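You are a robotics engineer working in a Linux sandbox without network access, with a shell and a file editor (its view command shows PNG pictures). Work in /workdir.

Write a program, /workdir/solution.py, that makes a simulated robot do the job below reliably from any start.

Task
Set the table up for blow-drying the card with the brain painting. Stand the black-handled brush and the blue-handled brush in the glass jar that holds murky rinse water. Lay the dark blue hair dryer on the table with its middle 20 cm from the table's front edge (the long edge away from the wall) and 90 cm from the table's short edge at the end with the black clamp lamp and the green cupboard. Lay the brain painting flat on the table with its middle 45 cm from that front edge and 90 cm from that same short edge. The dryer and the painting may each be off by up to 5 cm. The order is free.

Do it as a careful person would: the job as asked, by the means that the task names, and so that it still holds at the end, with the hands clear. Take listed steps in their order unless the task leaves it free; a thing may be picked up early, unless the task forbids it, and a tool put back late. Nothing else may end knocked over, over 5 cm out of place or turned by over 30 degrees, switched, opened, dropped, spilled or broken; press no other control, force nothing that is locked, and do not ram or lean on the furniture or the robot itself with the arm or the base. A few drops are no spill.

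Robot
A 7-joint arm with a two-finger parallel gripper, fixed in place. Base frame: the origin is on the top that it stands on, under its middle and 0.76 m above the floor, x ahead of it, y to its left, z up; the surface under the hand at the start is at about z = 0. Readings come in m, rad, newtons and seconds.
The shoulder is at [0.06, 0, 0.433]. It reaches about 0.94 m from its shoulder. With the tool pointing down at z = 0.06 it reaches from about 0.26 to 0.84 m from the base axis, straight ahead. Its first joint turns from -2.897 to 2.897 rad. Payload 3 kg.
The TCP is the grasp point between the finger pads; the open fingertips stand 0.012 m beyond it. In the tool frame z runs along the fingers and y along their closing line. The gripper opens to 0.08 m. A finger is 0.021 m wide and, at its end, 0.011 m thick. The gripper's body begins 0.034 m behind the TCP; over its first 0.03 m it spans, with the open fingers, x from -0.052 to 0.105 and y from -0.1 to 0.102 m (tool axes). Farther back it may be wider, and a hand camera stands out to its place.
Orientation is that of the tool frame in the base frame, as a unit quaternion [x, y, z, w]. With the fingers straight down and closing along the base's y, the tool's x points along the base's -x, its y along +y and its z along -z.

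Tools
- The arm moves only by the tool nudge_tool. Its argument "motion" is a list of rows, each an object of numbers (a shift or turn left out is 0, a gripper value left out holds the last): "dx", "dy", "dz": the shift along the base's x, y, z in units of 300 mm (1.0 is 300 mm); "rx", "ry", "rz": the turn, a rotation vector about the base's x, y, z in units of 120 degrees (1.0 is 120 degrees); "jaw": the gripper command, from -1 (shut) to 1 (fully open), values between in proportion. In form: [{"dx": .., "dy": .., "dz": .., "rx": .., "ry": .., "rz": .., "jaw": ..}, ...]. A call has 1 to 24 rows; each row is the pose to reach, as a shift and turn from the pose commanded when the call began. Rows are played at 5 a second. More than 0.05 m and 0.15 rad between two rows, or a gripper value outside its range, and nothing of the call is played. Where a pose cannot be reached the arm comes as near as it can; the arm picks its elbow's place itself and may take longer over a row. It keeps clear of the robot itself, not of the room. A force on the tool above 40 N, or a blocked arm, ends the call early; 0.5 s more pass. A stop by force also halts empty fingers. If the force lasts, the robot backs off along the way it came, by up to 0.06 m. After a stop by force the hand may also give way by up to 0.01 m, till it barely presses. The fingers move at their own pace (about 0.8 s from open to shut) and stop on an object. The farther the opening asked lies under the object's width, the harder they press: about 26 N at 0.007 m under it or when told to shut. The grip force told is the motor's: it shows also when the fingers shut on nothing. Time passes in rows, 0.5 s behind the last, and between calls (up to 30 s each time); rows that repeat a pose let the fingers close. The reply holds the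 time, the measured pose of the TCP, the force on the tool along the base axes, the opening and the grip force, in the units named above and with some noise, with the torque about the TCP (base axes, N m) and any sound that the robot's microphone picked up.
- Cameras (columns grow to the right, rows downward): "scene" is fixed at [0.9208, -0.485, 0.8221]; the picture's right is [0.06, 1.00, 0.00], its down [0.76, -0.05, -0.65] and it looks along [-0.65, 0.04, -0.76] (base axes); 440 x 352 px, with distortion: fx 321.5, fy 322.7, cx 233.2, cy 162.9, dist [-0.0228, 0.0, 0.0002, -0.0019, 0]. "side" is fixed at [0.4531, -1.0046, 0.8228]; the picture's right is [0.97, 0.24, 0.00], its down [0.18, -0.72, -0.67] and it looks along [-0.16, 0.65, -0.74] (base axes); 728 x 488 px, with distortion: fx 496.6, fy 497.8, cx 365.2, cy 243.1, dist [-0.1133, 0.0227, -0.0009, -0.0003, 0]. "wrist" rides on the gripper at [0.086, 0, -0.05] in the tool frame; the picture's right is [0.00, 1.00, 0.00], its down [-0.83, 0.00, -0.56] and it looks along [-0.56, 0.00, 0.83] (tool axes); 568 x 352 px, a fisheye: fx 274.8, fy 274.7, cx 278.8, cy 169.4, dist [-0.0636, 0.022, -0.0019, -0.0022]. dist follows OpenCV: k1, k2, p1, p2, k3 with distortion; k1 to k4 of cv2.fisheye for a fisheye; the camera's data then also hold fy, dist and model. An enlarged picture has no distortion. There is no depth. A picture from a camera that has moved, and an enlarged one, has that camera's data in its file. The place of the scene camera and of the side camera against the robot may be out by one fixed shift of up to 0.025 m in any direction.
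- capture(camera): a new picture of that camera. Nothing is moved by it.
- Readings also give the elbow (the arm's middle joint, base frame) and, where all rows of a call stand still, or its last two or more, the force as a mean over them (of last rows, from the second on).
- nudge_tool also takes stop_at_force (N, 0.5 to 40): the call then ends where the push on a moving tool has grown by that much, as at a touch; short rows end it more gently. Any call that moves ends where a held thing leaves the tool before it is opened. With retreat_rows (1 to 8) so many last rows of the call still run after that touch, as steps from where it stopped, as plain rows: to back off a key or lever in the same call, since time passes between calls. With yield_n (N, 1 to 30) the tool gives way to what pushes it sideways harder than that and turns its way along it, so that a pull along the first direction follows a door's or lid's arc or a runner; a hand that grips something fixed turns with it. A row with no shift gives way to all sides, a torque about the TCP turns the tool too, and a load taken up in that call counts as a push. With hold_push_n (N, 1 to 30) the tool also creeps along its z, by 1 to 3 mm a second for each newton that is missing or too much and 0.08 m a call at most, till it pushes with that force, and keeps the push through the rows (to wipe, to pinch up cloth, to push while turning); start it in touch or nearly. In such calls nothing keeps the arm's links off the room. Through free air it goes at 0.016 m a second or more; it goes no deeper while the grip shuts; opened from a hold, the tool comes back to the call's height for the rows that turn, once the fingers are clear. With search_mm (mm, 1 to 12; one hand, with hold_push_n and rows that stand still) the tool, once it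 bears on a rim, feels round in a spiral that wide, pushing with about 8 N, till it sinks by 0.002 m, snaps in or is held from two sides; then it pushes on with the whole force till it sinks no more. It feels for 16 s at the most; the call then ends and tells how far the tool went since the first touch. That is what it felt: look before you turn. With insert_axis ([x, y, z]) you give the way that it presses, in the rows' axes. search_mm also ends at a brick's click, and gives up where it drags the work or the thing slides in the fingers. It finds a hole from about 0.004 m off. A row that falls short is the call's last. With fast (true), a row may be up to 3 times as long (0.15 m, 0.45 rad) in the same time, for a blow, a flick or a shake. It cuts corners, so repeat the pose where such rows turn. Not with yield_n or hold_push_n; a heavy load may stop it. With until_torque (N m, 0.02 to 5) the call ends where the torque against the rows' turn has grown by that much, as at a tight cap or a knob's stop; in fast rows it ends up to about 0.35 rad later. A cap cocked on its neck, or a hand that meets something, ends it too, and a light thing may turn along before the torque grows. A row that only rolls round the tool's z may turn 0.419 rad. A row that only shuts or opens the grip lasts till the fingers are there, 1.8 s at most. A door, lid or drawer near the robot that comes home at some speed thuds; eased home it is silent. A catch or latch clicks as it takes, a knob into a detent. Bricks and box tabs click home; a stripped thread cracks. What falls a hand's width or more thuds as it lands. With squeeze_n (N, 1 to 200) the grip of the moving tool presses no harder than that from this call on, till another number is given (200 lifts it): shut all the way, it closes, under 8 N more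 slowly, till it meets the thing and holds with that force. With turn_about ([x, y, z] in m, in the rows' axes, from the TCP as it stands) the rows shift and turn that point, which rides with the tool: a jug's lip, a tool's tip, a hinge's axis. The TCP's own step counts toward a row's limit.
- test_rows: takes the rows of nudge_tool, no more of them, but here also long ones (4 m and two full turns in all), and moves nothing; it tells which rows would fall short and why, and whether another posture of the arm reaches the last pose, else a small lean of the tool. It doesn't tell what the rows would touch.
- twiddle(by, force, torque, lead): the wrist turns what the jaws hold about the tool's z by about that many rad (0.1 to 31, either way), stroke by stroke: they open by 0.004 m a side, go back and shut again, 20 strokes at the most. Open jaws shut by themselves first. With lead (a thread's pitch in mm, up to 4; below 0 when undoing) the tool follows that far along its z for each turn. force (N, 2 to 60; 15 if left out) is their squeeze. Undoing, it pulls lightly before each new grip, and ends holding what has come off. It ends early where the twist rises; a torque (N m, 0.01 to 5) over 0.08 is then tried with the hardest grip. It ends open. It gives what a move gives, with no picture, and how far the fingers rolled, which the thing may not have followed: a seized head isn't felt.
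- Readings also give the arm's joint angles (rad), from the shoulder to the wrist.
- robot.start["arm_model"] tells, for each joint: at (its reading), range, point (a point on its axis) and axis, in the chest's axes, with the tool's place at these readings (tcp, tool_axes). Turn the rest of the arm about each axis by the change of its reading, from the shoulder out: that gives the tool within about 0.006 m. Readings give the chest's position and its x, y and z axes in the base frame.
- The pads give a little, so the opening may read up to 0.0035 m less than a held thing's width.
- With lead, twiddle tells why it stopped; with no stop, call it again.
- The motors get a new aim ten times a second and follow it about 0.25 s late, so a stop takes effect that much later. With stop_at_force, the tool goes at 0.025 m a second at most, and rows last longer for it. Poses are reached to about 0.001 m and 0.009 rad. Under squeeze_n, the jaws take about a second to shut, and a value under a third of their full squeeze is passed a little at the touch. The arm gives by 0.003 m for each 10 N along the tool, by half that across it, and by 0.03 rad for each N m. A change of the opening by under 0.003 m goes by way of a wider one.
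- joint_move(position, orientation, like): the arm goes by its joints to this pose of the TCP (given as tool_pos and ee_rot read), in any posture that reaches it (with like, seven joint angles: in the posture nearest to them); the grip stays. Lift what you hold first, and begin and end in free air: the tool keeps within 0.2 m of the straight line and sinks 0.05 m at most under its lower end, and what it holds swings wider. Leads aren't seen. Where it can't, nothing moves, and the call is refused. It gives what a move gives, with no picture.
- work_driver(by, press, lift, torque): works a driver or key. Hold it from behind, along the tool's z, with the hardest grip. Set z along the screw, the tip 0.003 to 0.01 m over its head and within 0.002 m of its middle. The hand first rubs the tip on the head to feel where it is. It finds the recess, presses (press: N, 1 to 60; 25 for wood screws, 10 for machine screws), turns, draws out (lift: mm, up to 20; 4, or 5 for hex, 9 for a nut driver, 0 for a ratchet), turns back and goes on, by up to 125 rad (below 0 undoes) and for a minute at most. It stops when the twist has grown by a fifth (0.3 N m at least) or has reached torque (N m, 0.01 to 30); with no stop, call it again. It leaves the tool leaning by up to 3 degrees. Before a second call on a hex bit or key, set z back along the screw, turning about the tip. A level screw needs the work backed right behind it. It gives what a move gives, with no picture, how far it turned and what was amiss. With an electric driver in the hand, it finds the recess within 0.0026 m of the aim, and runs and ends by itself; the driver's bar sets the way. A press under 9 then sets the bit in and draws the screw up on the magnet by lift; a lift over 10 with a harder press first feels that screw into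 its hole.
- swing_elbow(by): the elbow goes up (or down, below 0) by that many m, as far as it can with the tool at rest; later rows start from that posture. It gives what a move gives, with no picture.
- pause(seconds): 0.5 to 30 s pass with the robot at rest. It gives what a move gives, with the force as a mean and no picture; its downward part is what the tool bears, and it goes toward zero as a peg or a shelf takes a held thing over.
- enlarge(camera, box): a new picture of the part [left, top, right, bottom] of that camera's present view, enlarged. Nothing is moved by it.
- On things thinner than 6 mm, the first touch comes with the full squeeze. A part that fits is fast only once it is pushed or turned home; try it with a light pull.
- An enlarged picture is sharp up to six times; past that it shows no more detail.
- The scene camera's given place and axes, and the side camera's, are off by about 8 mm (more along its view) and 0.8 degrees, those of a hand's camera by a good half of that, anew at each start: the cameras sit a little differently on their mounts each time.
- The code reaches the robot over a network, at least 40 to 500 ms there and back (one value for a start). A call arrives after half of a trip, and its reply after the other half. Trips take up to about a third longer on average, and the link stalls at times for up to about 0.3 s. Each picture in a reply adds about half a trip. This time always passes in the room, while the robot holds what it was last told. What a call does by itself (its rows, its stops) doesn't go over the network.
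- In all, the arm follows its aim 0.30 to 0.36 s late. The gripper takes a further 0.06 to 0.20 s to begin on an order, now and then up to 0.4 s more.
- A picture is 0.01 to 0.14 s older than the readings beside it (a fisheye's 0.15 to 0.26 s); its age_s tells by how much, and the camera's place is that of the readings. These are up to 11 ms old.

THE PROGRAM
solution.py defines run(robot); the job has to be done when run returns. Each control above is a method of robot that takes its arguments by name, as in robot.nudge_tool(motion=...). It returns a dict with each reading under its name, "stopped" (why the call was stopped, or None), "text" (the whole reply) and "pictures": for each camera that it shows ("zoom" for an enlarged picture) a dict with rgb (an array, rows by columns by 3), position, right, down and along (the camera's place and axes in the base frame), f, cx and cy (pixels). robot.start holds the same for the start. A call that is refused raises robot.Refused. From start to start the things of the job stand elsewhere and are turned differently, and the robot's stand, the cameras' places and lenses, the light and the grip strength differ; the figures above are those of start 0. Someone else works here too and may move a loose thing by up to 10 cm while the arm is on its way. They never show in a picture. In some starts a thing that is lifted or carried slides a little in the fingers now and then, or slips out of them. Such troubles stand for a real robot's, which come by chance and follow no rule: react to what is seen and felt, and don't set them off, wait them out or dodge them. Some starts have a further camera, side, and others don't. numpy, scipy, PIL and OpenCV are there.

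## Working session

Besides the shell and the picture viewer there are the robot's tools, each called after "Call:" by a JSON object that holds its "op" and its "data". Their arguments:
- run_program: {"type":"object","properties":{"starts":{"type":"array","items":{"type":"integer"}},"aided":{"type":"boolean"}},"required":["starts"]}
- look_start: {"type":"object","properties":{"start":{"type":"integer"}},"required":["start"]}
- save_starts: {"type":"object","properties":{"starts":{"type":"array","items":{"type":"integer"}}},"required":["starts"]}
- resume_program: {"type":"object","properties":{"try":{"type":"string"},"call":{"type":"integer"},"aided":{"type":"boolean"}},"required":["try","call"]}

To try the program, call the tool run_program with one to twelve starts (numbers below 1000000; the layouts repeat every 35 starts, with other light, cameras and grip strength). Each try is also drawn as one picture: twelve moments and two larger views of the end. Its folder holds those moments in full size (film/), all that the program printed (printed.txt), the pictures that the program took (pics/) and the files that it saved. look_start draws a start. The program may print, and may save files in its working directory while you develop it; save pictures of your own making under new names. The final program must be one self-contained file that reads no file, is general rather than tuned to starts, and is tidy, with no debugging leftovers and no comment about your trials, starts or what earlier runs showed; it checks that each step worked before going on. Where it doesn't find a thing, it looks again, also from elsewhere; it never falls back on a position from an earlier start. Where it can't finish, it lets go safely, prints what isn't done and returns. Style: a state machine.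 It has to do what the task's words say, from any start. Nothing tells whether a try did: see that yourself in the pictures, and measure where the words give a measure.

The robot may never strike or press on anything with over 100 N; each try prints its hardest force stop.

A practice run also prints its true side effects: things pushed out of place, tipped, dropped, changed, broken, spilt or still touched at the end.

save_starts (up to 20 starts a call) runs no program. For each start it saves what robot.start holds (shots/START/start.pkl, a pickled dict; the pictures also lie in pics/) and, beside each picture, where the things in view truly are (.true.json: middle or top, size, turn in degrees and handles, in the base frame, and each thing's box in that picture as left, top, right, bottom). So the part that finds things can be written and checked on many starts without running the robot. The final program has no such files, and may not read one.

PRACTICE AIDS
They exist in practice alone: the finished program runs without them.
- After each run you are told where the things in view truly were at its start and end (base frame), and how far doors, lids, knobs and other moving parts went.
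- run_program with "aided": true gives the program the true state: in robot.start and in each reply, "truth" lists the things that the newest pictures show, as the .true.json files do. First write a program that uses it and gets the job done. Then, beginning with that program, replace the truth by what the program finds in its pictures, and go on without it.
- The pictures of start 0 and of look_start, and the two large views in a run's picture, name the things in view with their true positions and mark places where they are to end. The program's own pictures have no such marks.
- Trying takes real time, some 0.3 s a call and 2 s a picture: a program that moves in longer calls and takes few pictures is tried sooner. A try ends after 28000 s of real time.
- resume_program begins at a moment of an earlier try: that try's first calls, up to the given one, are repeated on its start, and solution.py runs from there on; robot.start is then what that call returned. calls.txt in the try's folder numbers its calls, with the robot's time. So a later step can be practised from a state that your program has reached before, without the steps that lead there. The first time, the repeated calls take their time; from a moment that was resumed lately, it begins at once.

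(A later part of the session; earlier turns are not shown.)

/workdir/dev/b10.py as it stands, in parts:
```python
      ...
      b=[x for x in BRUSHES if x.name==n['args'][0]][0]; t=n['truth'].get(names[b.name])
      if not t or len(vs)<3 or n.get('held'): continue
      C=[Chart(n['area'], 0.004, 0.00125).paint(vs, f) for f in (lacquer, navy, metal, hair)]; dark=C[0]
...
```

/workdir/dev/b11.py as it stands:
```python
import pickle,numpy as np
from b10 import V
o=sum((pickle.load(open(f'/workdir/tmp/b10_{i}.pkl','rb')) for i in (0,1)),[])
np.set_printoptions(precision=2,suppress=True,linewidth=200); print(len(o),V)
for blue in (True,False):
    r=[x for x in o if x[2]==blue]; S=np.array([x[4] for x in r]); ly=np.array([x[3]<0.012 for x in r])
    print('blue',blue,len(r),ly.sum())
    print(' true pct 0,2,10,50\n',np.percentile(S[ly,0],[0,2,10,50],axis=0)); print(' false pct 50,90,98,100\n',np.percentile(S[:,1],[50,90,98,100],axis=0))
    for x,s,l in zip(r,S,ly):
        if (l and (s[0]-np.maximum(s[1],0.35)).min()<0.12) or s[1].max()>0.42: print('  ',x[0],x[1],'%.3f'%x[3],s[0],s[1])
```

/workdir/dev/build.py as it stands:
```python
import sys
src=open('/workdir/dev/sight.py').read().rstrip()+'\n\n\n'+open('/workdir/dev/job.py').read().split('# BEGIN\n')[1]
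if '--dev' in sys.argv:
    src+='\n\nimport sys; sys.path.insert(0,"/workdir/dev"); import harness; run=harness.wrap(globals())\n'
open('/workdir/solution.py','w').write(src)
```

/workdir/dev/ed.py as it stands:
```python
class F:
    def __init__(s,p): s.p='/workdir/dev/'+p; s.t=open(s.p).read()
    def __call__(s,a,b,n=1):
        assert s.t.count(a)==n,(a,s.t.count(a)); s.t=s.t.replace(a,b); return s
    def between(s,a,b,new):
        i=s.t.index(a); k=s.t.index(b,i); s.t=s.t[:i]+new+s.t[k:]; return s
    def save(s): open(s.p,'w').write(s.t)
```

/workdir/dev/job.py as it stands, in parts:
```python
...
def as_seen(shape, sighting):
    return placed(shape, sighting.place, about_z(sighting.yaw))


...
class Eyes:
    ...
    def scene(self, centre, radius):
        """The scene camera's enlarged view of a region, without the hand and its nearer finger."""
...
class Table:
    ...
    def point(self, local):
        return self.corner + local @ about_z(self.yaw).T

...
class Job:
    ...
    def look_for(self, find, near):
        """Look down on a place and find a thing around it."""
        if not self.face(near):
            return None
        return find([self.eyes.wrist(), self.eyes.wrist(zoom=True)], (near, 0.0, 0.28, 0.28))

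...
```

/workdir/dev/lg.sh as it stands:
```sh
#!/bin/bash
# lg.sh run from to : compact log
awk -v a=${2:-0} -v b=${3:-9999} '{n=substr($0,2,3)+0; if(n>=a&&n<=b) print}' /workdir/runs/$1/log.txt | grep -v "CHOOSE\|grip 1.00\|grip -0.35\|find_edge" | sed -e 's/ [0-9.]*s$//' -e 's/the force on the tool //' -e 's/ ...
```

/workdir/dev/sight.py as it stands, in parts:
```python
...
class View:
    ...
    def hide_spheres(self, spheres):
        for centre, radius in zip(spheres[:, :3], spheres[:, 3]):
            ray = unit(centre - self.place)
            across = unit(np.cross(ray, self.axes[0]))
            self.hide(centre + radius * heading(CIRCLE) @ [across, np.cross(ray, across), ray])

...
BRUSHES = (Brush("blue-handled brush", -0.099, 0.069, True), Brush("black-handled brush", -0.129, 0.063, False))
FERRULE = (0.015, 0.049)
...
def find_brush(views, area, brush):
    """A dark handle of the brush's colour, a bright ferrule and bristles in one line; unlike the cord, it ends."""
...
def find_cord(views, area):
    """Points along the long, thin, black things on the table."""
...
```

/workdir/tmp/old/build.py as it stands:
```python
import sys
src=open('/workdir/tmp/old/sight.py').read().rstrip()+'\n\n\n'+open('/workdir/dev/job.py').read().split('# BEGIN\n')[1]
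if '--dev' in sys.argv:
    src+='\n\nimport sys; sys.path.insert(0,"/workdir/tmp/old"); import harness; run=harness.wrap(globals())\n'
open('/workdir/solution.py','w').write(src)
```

```bash
cd /workdir/dev; sed -i "s/len(vs)<3 or/len(vs)>=3 or/; s/^V=.*/V=[('mean',0.6),('halves',0.4),('halves',0.3),('low4',0.3)]/" b10.py; (OMP_NUM_THREADS=1 timeout 560 python3 b10.py 0 110 & OMP_NUM_THREADS=1 timeout 560 python3 b10.py 1 110; wait) 2>&1 | tail; sed -i 's/s\[1\].max()>0.42/s[1].max()>0.33/' b11.py; python3 b11.py; dev_=1; ./lg.sh 042_start411 60 130 | grep "AIM\|held\|jar\|SHOW\|STAND\|GRASP"
```

```text
136 [('mean', 0.6), ('halves', 0.4), ('halves', 0.3), ('low4', 0.3)]
blue True 65 65
 true pct 0,2,10,50
 [[0.41 0.4  0.4  0.35]
 [0.54 0.42 0.42 0.42]
 [0.76 0.72 0.72 0.74]
 [0.97 0.95 0.95 0.96]]
 false pct 50,90,98,100
 [[0.22 0.19 0.19 0.17]
 [0.28 0.23 0.23 0.24]
 [0.33 0.29 0.29 0.29]
 [0.36 0.32 0.32 0.33]]
   017_start16 67 0.004 [0.53 0.44 0.44 0.43] [0.24 0.21 0.21 0.21]
   014_start31 116 0.004 [0.56 0.41 0.41 0.41] [0.18 0.15 0.15 0.15]
   017_start24 76 0.004 [0.95 0.94 0.94 0.94] [0.36 0.32 0.32 0.33]
   014_start5 98 0.004 [1. 1. 1. 1.] [0.33 0.23 0.23 0.26]
   011_start7 115 0.004 [0.41 0.4  0.4  0.35] [0.16 0.15 0.15 0.13]
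blue False 71 71
 true pct 0,2,10,50
 [[0.   0.   0.   0.  ]
 [0.   0.   0.   0.  ]
 [0.33 0.26 0.26 0.23]
 [0.68 0.62 0.63 0.61]]
 false pct 50,90,98,100
 [[0.28 0.24 0.24 0.23]
 [0.37 0.34 0.35 0.31]
 [0.43 0.42 0.42 0.38]
 [0.47 0.47 0.47 0.38]]
   042_start406 99 0.004 [0.62 0.5  0.5  0.46] [0.33 0.22 0.22 0.19]
   042_start406 151 0.004 [0.59 0.53 0.53 0.46] [0.37 0.32 0.32 0.33]
   042_start406 308 0.004 [0.69 0.63 0.63 0.58] [0.4  0.18 0.18 0.19]
   022_start80 111 0.004 [0.57 0.57 0.57 0.55] [0.4  0.38 0.38 0.38]
   018_start27 107 0.004 [0.53 0.47 0.47 0.46] [0.23 0.21 0.21 0.22]
   017_start21 99 0.004 [0.64 0.57 0.57 0.52] [0.36 0.22 0.22 0.16]
   017_start18 110 0.004 [0.51 0.52 0.48 0.48] [0.34 0.28 0.28 0.29]
   016_start13 109 0.004 [0.52 0.38 0.38 0.31] [0.23 0.21 0.21 0.2 ]
   015_start37 99 0.004 [0.61 0.47 0.47 0.39] [0.3  0.35 0.35 0.29]
   015_start37 152 0.004 [0.77 0.74 0.74 0.75] [0.4  0.37 0.37 0.36]
   014_start23 66 0.004 [0.56 0.49 0.49 0.44] [0.31 0.34 0.34 0.27]
   011_start5 66 0.004 [0.37 0.33 0.33 0.32] [0.25 0.24 0.24 0.24]
   011_start5 111 0.004 [0.26 0.19 0.2  0.23] [0.28 0.27 0.27 0.22]
   011_start5 157 0.004 [0.3  0.15 0.17 0.21] [0.3  0.29 0.29 0.23]
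   011_start0 95 0.004 [0.71 0.69 0.69 0.64] [0.36 0.31 0.31 0.3 ]
   042_start399 115 0.004 [0. 0. 0. 0.] [0.16 0.1  0.1  0.09]
   042_start399 120 0.004 [0. 0. 0. 0.] [0.2  0.15 0.23 0.14]
   042_start399 171 0.004 [0. 0. 0. 0.] [0.25 0.32 0.37 0.37]
   042_start399 175 0.004 [0. 0. 0. 0.] [0.27 0.23 0.23 0.15]
   038_start319 188 0.004 [0.59 0.5  0.5  0.43] [0.45 0.44 0.44 0.38]
   032_start92 74 0.004 [0.9  0.87 0.87 0.85] [0.35 0.29 0.29 0.3 ]
   032_start72 103 0.004 [0.56 0.45 0.45 0.32] [0.47 0.47 0.47 0.36]
   032_start72 164 0.004 [0.44 0.29 0.29 0.13] [0.16 0.15 0.15 0.15]
   018_start29 111 0.004 [0.6  0.57 0.58 0.54] [0.37 0.35 0.35 0.36]
   017_start46 113 0.004 [0.54 0.48 0.48 0.42] [0.35 0.28 0.29 0.3 ]
   017_start19 102 0.004 [0.47 0.34 0.34 0.32] [0.28 0.25 0.25 0.19]
   016_start6 107 0.004 [0.6  0.57 0.57 0.53] [0.33 0.32 0.32 0.29]
   016_start14 158 0.004 [0.47 0.39 0.43 0.35] [0.23 0.21 0.21 0.21]
   016_start12 163 0.004 [0.66 0.59 0.59 0.52] [0.37 0.37 0.37 0.31]
   011_start7 149 0.004 [0.33 0.26 0.26 0.23] [0.16 0.16 0.16 0.16]
   011_start2 90 0.004 [0. 0. 0. 0.] [0.37 0.32 0.32 0.29]
[ 65 108] jar 3 0.60 err [0 0]
[ 65 108] GRASP_BRUSH blue [1. 0.175 0. 0.045]
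[ 76 143] AIM_BRUSH blue 
[ 82 153] jar 1 0.80 err [ 0 -2]
[ 82 153] held 0.34 swing 6 slide 3 true-believed [ 2. -0. 1.] open 0.0051
[ 82 153] AIM_BRUSH blue 
[ 85 158] jar 1 0.81 err [ 0 -2]
[ 85 158] held 0.31 swing -5 slide 0 true-believed [-2. 0. 5.] open 0.0051
[ 85 158] AIM_BRUSH blue 
[ 88 162] jar 1 0.80 err [ 0 -2]
[ 88 162] held 0.31 swing -3 slide 0 true-believed [-1. 0. 1.] open 0.0051
[ 88 162] STAND_BRUSH blue 
[ 91 171] jar 1 0.14 NONE 
[ 91 171] held 0.29 swing 0 slide -7 true-believed [-1. 0. 1.] open 0.0051
[108 203] jar 3 0.64 err [0 0]
[108 203] GRASP_BRUSH black [1. 0.175 0. 0.045]
[118 229] AIM_BRUSH black 
[126 244] jar 1 0.74 err [ 0 -2]
[126 244] held 0.30 swing 0 slide 3 true-believed [ 1. -0. 2.] open 0.0047
[126 244] STAND_BRUSH black 
[129 254] jar 1 0.19 NONE 
[129 254] held 0.06 None true-believed [1. 0. 1.] open 0.0047
```

```bash
cd /workdir; sed -n 66,112p runs/040_start411/calls.txt | tr '\n' ';'; ls runs/040_start411/pics | grep png | sed -n 18,45p | tr '\n' ' '
```

```text
66 117.7 s joint_move;67 119.7 s joint_move;68 121.1 s pause;69 121.6 s capture;70 124.0 s nudge_tool;71 126.3 s nudge_tool;72 132.8 s nudge_tool;73 135.1 s nudge_tool;74 137.0 s nudge_tool;75 139.9 s nudge_tool;76 142.7 s joint_move;77 145.0 s joint_move;78 147.3 s joint_move;79 148.9 s joint_move;80 150.3 s pause;81 150.8 s enlarge;82 153.4 s joint_move;83 154.9 s pause;84 155.3 s enlarge;85 158.0 s joint_move;86 159.5 s pause;87 160.0 s enlarge;88 162.7 s joint_move;89 164.2 s pause;90 164.6 s enlarge;91 167.3 s joint_move;92 168.8 s pause;93 169.3 s enlarge;94 172.2 s joint_move;95 173.6 s pause;96 174.1 s enlarge;97 176.7 s nudge_tool;98 178.8 s joint_move;99 180.9 s joint_move;100 183.1 s joint_move;101 185.2 s joint_move;102 187.2 s nudge_tool;103 193.8 s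 nudge_tool;104 195.8 s nudge_tool;105 198.5 s nudge_tool;106 201.8 s nudge_tool;107 204.2 s nudge_tool;108 206.6 s joint_move;109 208.1 s pause;110 208.6 s capture;111 209.2 s enlarge;112 212.4 s joint_move;052_zoom.png 056_wrist.png 057_zoom.png 062_wrist.png 063_zoom.png 068_zoom.png 072_zoom.png 079_zoom.png 086_wrist.png 101_zoom.png 105_zoom.png 109_zoom.png 112_zoom.png 116_zoom.png 119_zoom.png 136_wrist.png 137_zoom.png 140_wrist.png 141_zoom.png 145_wrist.png 146_zoom.png 150_wrist.png 151_zoom.png 156_wrist.png 157_zoom.png 162_wrist.png 163_zoom.png 167_zoom.png 
```

```bash
cd /workdir; python3 - <<'E'
from PIL import Image
import numpy as np
ims=[np.array(Image.open(f'runs/040_start411/pics/{n}_zoom.png').convert('RGB').resize((440,440))) for n in (101,105,109,112,116,119)]
Image.fromarray(np.vstack([np.hstack(ims[:3]),np.hstack(ims[3:])])).save('tmp/a.png')
E
```

```text
(no output)
```

View /workdir/tmp/a.png

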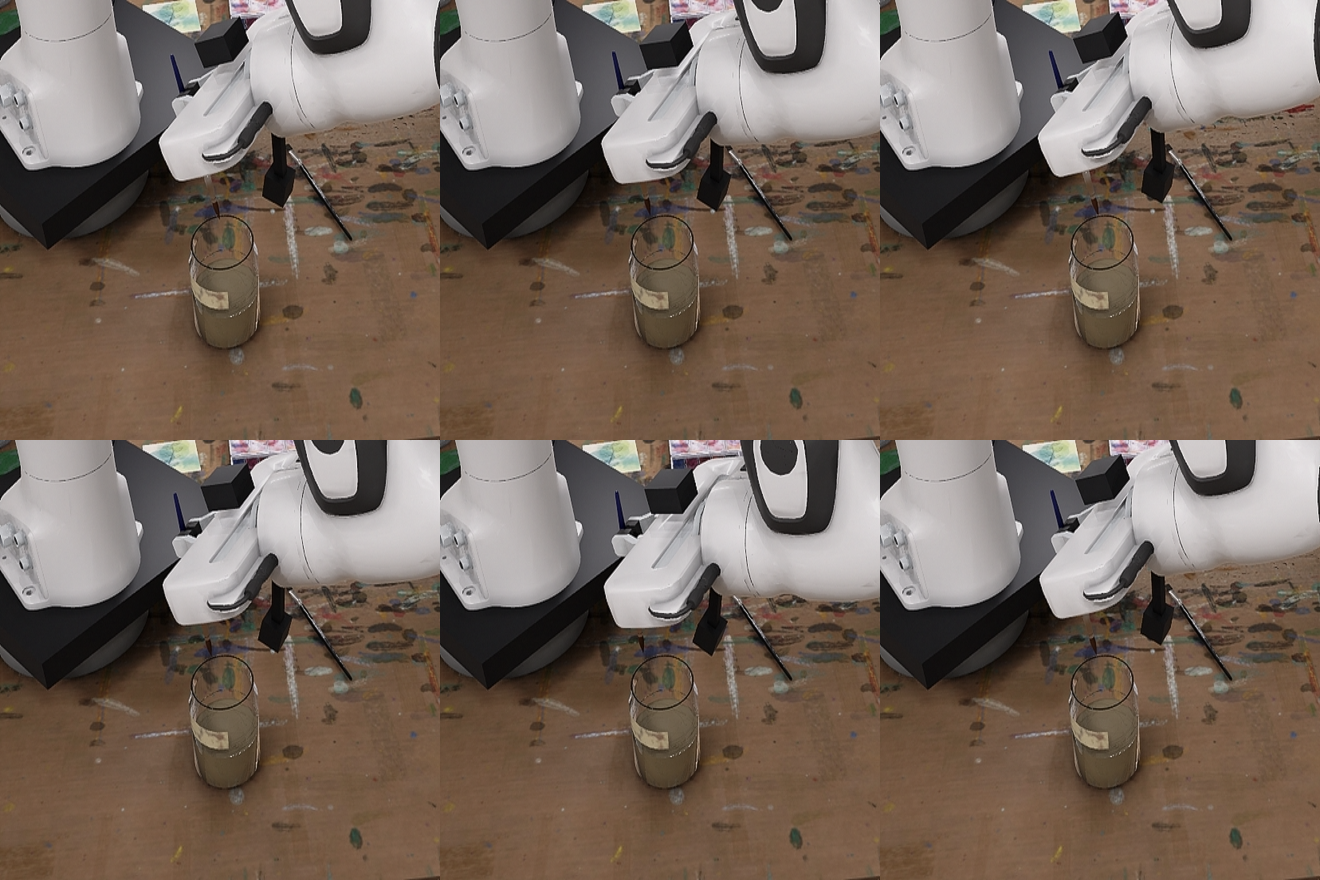

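```bash
cd /workdir/dev; python3 - <<'E'
from ed import F
F('sight.py')("(0.2 if brush.blue else 0.6)","(0.2 if brush.blue else 0.45)").save()
F('job.py')('''        slid = abs(swing) > 0.07 or abs(ahead - hold.ahead) > 0.018
''','''        slack = 0.05 + 0.02 * self.aims
        slid = abs(swing) > slack or abs(ahead - hold.ahead) > 0.018
''')('''        """The hold that a view shows, which is the known one unless the brush has slid; None if it is not made out."""
''','''        """The hold that a view shows, which is the known one unless the brush has slid; None if it is not made out.

        The slack grows with each aim, so that the noise of a poor view does not keep the hand aiming.
        """
''')('''        before_palette = (scene.table.point([0.78, 0.3, 0]), scene.table.yaw, 0.52, 0.33)
        found = {brush: find_brush(close, before_palette, brush) for brush in BRUSHES if brush not in scene.standing}
        scene.lying = {brush: seen for brush, seen in found.items() if seen}
        cord = np.pad(find_cord(close, area), ((0, 0), (0, 1)))
''','''        cord = np.pad(find_cord(close, area), ((0, 0), (0, 1)))
        found = {brush: self.find_lying(close, brush) for brush in BRUSHES if brush not in scene.standing}
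        scene.lying = {brush: seen for brush, seen in found.items() if seen}
''')('''    def head_for_table(self):
''','''    def find_lying(self, views, brush):
        """Find a brush in front of the palette. A faint likeness, as of the cord, has to be confirmed from above."""
        table = self.scene.table
        for _ in range(3):
            seen = find_brush(views, (table.point([0.78, 0.3, 0]), table.yaw, 0.52, 0.33), brush)
            if not seen or seen.score > 0.65:
                return seen
            confirmed = self.look_for(partial(find_brush, brush=brush), seen.place)
            if confirmed:
                return confirmed
            for view in views:
                view.hide_spheres(as_seen(np.array([[np.mean(FERRULE), 0.0, 0.004, 0.02]]), seen))
        return None

    def head_for_table(self):
''').save()
E
cd ..; python3 dev/build.py --dev; awk 'length>120' solution.py
```

```text
(no output)
```

Call:
{"op": "run_program", "data": {"starts": [406,399,255,201,14], "aided": true}}

```text
start 406: the program ran to its end; ended at 450 s after 297 calls; force stops 0; side effects: none; picture: runs/043_start406/film.png
truly, at the start (base frame, m): flat brush middle [0.39, 0.209, 0.004], turned -145.0 degrees; rinse water jar middle [0.412, -0.058, 0.053], turned -83.0 degrees; round brush middle [0.564, 0.055, 0.004], turned 82.0 degrees; hair dryer middle [0.223, 0.288, 0.046], turned 38.0 degrees; work table front strip top [0.513, 0.124, 0.0], turned 45.0 degrees; brain painting middle [0.178, 0.412, 0.001]; paint-stained table middle top [0.226, 0.297, 0.0], turned 45.0 degrees
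truly, at the end (base frame, m): flat brush middle [0.402, -0.043, 0.088], turned -26.0 degrees; rinse water jar middle [0.412, -0.058, 0.053], turned -83.0 degrees; round brush middle [0.402, -0.054, 0.076], turned -35.0 degrees; hair dryer middle [0.534, 0.252, 0.046], turned 112.0 degrees; work table front strip top [0.513, 0.124, 0.0], turned 45.0 degrees; brain painting middle [0.354, 0.425, 0.001]; paint-stained table middle top [0.226, 0.297, 0.0], turned 45.0 degrees
truly, parts that move: dryer filter lid turns from 0 (shut) to 110 (open) degrees: -0 at the start, -0 to -0 on the way, -0 at the end; dryer speed switch slides from 0 (shut) to 16 (open) mm: -0 at the start, -0 to -0 on the way, -0 at the end; dryer heat switch slides from 0 (shut) to 16 (open) mm: 16 at the start, 16 to 16 on the way, 16 at the end; cool shot button slides from 0 (shut) to 4 (open) mm: -0 at the start, -0 to -0 on the way, -0 at the end; white lamp head turns from -25 (shut) to 40 (open) degrees: -0 at the start, -0 to -0 on the way, -0 at the end; black lamp head turns from -25 (shut) to 40 (open) degrees: -0 at the start, -0 to -0 on the way, -0 at the end
Done.

start 399: the program ran to its end; ended at 639 s after 393 calls; force stops 0; side effects: none; picture: runs/043_start399/film.png
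truly, at the start (base frame, m): flat brush middle [0.333, -0.412, 0.004], turned -26.0 degrees; rinse water jar middle [0.176, -0.474, 0.053], turned 6.0 degrees; round brush middle [0.217, -0.643, 0.004], turned 75.0 degrees; hair dryer middle [0.595, -0.534, 0.046], turned 129.0 degrees; work table front strip top [0.265, -0.654, 0.0], turned -45.0 degrees; brain painting middle [0.553, -0.32, 0.001]; paint-stained table middle top [0.439, -0.368, 0.0], turned -45.0 degrees
truly, at the end (base frame, m): flat brush middle [0.176, -0.454, 0.089], turned -131.0 degrees; rinse water jar middle [0.176, -0.474, 0.053], turned 6.0 degrees; round brush middle [0.181, -0.466, 0.076], turned -119.0 degrees; hair dryer middle [0.606, -0.54, 0.046], turned 133.0 degrees; work table front strip top [0.265, -0.654, 0.0], turned -45.0 degrees; brain painting middle [0.553, -0.32, 0.001]; paint-stained table middle top [0.439, -0.368, 0.0], turned -45.0 degrees; dryer filter lid middle [0.478, -0.507, 0.047], turned to -0.0 degrees (shut 0.0, open 110.0)
truly, parts that move: dryer filter lid turns from 0 (shut) to 110 (open) degrees: -0 at the start, -0 to -0 on the way, -0 at the end; dryer speed switch slides from 0 (shut) to 16 (open) mm: -0 at the start, -0 to -0 on the way, -0 at the end; cool shot button slides from 0 (shut) to 4 (open) mm: -0 at the start, -0 to -0 on the way, -0 at the end; dryer heat switch slides from 0 (shut) to 16 (open) mm: 16 at the start, 16 to 16 on the way, 16 at the end; black lamp head turns from -25 (shut) to 40 (open) degrees: -0 at the start, -0 to -0 on the way, -0 at the end; white lamp head turns from -25 (shut) to 40 (open) degrees: -0 at the start, -0 to -0 on the way, -0 at the end
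GRASP_BRUSH: the fingers have not closed on the blue-handled brush
GRASP_DRYER: a motion ended early (stopped in row 7: the held thing left the tool; the commanded pose is now the measured one)
Not done: the hair dryer is not at its place; the brain painting is not at its place

start 255: the program ran to its end; ended at 634 s after 326 calls; force stops 0; side effects: none; picture: runs/043_start255/film.png
truly, at the start (base frame, m): flat brush middle [0.277, -0.344, 0.004], turned 75.0 degrees; rinse water jar middle [0.078, -0.346, 0.053], turned 103.0 degrees; round brush middle [0.168, -0.598, 0.004], turned -127.0 degrees; hair dryer middle [0.563, -0.458, 0.046], turned -131.0 degrees; work table front strip top [0.265, -0.654, 0.0], turned -45.0 degrees; brain painting middle [0.553, -0.32, 0.001]; paint-stained table middle top [0.438, -0.368, 0.0], turned -45.0 degrees; black lamp head middle [0.442, -0.039, 0.422], turned to -0.0 degrees (shut -25.0, open 40.0); bottle cap middle [0.728, -0.014, 0.099], turned -30.0 degrees; bottle cap middle [0.781, -0.067, 0.099], turned -44.0 degrees; bottle cap middle [0.675, 0.039, 0.099], turned -30.0 degrees; white lamp head middle [0.846, -0.311, 0.442], turned to -0.0 degrees (shut -25.0, open 40.0); black paint bottle middle [0.728, -0.014, 0.052], turned -30.0 degrees; red oxide paint bottle middle [0.781, -0.067, 0.052], turned -44.0 degrees; teal paint bottle middle [0.675, 0.039, 0.052], turned -30.0 degrees; speckled paint box lid middle [0.636, -0.083, 0.009], turned to 180.0 degrees (shut 0.0, open 180.0)
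truly, at the end (base frame, m): flat brush middle [0.088, -0.318, 0.087], turned -61.0 degrees; rinse water jar middle [0.101, -0.329, 0.053], turned 88.0 degrees; round brush middle [0.105, -0.316, 0.077], turned -65.0 degrees; hair dryer middle [0.391, -0.677, 0.046], turned 18.0 degrees; work table front strip top [0.265, -0.654, 0.0], turned -45.0 degrees; brain painting middle [0.565, -0.495, 0.001]; paint-stained table middle top [0.438, -0.368, 0.0], turned -45.0 degrees
truly, parts that move: black lamp head turns from -25 (shut) to 40 (open) degrees: -0 at the start, -0 to -0 on the way, -0 at the end; white lamp head turns from -25 (shut) to 40 (open) degrees: -0 at the start, -0 to -0 on the way, -0 at the end; speckled paint box lid turns from 0 (shut) to 180 (open) degrees: 180 at the start, 180 to 180 on the way, 180 at the end; dryer speed switch slides from 0 (shut) to 16 (open) mm: -0 at the start, -0 to -0 on the way, -0 at the end; dryer heat switch slides from 0 (shut) to 16 (open) mm: 16 at the start, 16 to 16 on the way, 16 at the end; dryer filter lid turns from 0 (shut) to 110 (open) degrees: -0 at the start, -0 to -0 on the way, -0 at the end; cool shot button slides from 0 (shut) to 4 (open) mm: -0 at the start, -0 to -0 on the way, -0 at the end
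LAY_DRYER: a motion ended early (stopped in row 13: the held thing left the tool; the commanded pose is now the measured one)
Done.

start 201: the program ran to its end; ended at 395 s after 248 calls; force stops 0; side effects: none; picture: runs/043_start201/film.png
truly, at the start (base frame, m): flat brush middle [0.296, 0.206, 0.004], turned 158.0 degrees; rinse water jar middle [0.33, -0.015, 0.053], turned 71.0 degrees; round brush middle [0.569, 0.124, 0.004], turned -98.0 degrees; hair dryer middle [0.624, 0.433, 0.046], turned 79.0 degrees; work table front strip top [0.513, 0.124, 0.0], turned 45.0 degrees; brain painting middle [0.179, 0.412, 0.001]; paint-stained table middle top [0.226, 0.297, 0.0], turned 45.0 degrees; black lamp head middle [-0.102, 0.301, 0.422], turned to -0.0 degrees (shut -25.0, open 40.0); white lamp head middle [0.17, 0.704, 0.442], turned to -0.0 degrees (shut -25.0, open 40.0); viridian paint pan middle [0.086, 0.482, 0.008], turned 47.0 degrees; lamp black paint pan middle [0.053, 0.447, 0.008], turned 47.0 degrees; olive green paint pan middle [0.103, 0.5, 0.008], turned 47.0 degrees; turquoise paint pan middle [0.061, 0.506, 0.008], turned 47.0 degrees; burnt sienna paint pan middle [0.037, 0.429, 0.008], turned 47.0 degrees; grey paint pan middle [0.027, 0.471, 0.008], turned 47.0 degrees; yellow ochre paint pan middle [0.12, 0.518, 0.008], turned 47.0 degrees
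truly, at the end (base frame, m): flat brush middle [0.337, 0.002, 0.088], turned -78.0 degrees; rinse water jar middle [0.33, -0.015, 0.053], turned 71.0 degrees; round brush middle [0.328, -0.005, 0.076], turned -87.0 degrees; hair dryer middle [0.537, 0.249, 0.046], turned 113.0 degrees; work table front strip top [0.513, 0.124, 0.0], turned 45.0 degrees; brain painting middle [0.355, 0.423, 0.001]; paint-stained table middle top [0.226, 0.297, 0.0], turned 45.0 degrees; cool shot button middle [0.513, 0.273, 0.031], slid to -0.0 (shut 0.0, open 0.004); dryer filter lid middle [0.427, 0.325, 0.047], turned to -0.0 degrees (shut 0.0, open 110.0); dryer speed switch middle [0.527, 0.305, 0.045], slid to -0.0 (shut 0.0, open 0.016)
truly, parts that move: black lamp head turns from -25 (shut) to 40 (open) degrees: -0 at the start, -0 to -0 on the way, -0 at the end; white lamp head turns from -25 (shut) to 40 (open) degrees: -0 at the start, -0 to -0 on the way, -0 at the end; cool shot button slides from 0 (shut) to 4 (open) mm: -0 at the start, -0 to -0 on the way, -0 at the end; dryer speed switch slides from 0 (shut) to 16 (open) mm: -0 at the start, -0 to -0 on the way, -0 at the end; dryer heat switch slides from 0 (shut) to 16 (open) mm: 16 at the start, 16 to 16 on the way, 16 at the end; dryer filter lid turns from 0 (shut) to 110 (open) degrees: -0 at the start, -0 to -0 on the way, -0 at the end
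Done.

start 14: the program ran to its end; ended at 438 s after 266 calls; force stops 0; side effects: none; picture: runs/043_start14/film.png
truly, at the start (base frame, m): flat brush middle [0.333, -0.412, 0.004], turned -26.0 degrees; rinse water jar middle [0.176, -0.474, 0.053], turned 6.0 degrees; round brush middle [0.217, -0.643, 0.004], turned 75.0 degrees; hair dryer middle [0.595, -0.534, 0.046], turned 129.0 degrees; work table front strip top [0.265, -0.654, 0.0], turned -45.0 degrees; brain painting middle [0.553, -0.32, 0.001]; paint-stained table middle top [0.439, -0.368, 0.0], turned -45.0 degrees; black lamp head middle [0.442, -0.039, 0.422], turned to -0.0 degrees (shut -25.0, open 40.0)
truly, at the end (base frame, m): flat brush middle [0.194, -0.459, 0.093], turned -114.0 degrees; rinse water jar middle [0.176, -0.474, 0.053], turned 6.0 degrees; round brush middle [0.186, -0.457, 0.082], turned -122.0 degrees; hair dryer middle [0.4, -0.677, 0.046], turned 56.0 degrees; work table front strip top [0.265, -0.654, 0.0], turned -45.0 degrees; brain painting middle [0.565, -0.497, 0.001]; paint-stained table middle top [0.439, -0.368, 0.0], turned -45.0 degrees; dryer filter lid middle [0.403, -0.544, 0.047], turned to -0.0 degrees (shut 0.0, open 110.0); dryer speed switch middle [0.441, -0.639, 0.045], slid to -0.0 (shut 0.0, open 0.016); dryer heat switch middle [0.46, -0.647, 0.041], slid to 0.016 (shut 0.0, open 0.016)
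truly, parts that move: black lamp head turns from -25 (shut) to 40 (open) degrees: -0 at the start, -0 to -0 on the way, -0 at the end; dryer filter lid turns from 0 (shut) to 110 (open) degrees: -0 at the start, -0 to -0 on the way, -0 at the end; dryer speed switch slides from 0 (shut) to 16 (open) mm: -0 at the start, -0 to -0 on the way, -0 at the end; dryer heat switch slides from 0 (shut) to 16 (open) mm: 16 at the start, 16 to 16 on the way, 16 at the end; white lamp head turns from -25 (shut) to 40 (open) degrees: -0 at the start, -0 to -0 on the way, -0 at the end; cool shot button slides from 0 (shut) to 4 (open) mm: -0 at the start, -0 to -0 on the way, -0 at the end
Done.
```

```bash
cd /workdir; dev/lg.sh 043_start399 215 9999 | tail -50
```

```text
[216 367] jar 1 0.61 err [2 1]
[216 367] held 0.47 swing -2 slide 34 true-believed [ 3. 0. -3.] open 0.0049
[232 393] jar 3 0.58 err [0 0]
[232 393] standing blue- 3 0.67 err [3 9 9]
[232 393] standing black 3 0.70 err [8 2 5]
[232 393] GRASP_DRYER [12 39]
[236 400] dryer 1 0.58 err [-115 -86 0]
[239 412] grip -1.00 -> 0.0640
[240 415] stop: row 7: the held thing left the tool; the commanded [0.5582, -0.6023, 0.0978] [0.3, 0.1, 0.5]
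[240 415] PRINT GRASP_DRYER: a motion ended early (stopped in row 7: the held thing left the tool; the commanded pose is now the measured one)
[240 415] RECOVER 
[244 423] SURVEY 
[273 462] dryer 10 0.66 err [-1 0 1]
[273 462] card 10 0.85 err [ 0 -1]
[273 462] jar 10 0.53 err [1 0]
[278 470] dryer 2 0.75 err [ 0 1 -2]
[292 491] jar 3 0.56 err [1 0]
[292 491] standing blue- 3 0.59 err [ 6 11 8]
[292 491] standing black 3 0.67 err [7 6 5]
[292 491] SURVEY 
[328 537] dryer 14 0.63 err [-3 5 0]
[328 537] card 14 0.86 err [1 0]
[328 537] jar 14 0.77 err [2 0]
[334 549] dryer 2 0.76 err [-1 2 -2]
[347 569] jar 3 0.53 err [0 0]
[347 569] standing blue- 3 0.71 err [ 7 11 9]
[347 569] standing black 3 0.59 err [3 3 3]
[347 569] SURVEY 
[374 608] dryer 10 0.68 err [-1 1 1]
[374 608] card 10 0.85 err [0 0]
[374 608] jar 10 0.55 err [1 0]
[380 619] dryer 2 0.76 err [ 0 2 -2]
[393 638] jar 3 0.58 err [0 0]
[393 638] standing blue- 3 0.68 err [-2 2 3]
[393 638] standing black 3 0.66 err [ 5 -5 1]
[393 638] PRINT Not done: the hair dryer is not at its place; the brain painting is not at its place
[393 638] END real
```

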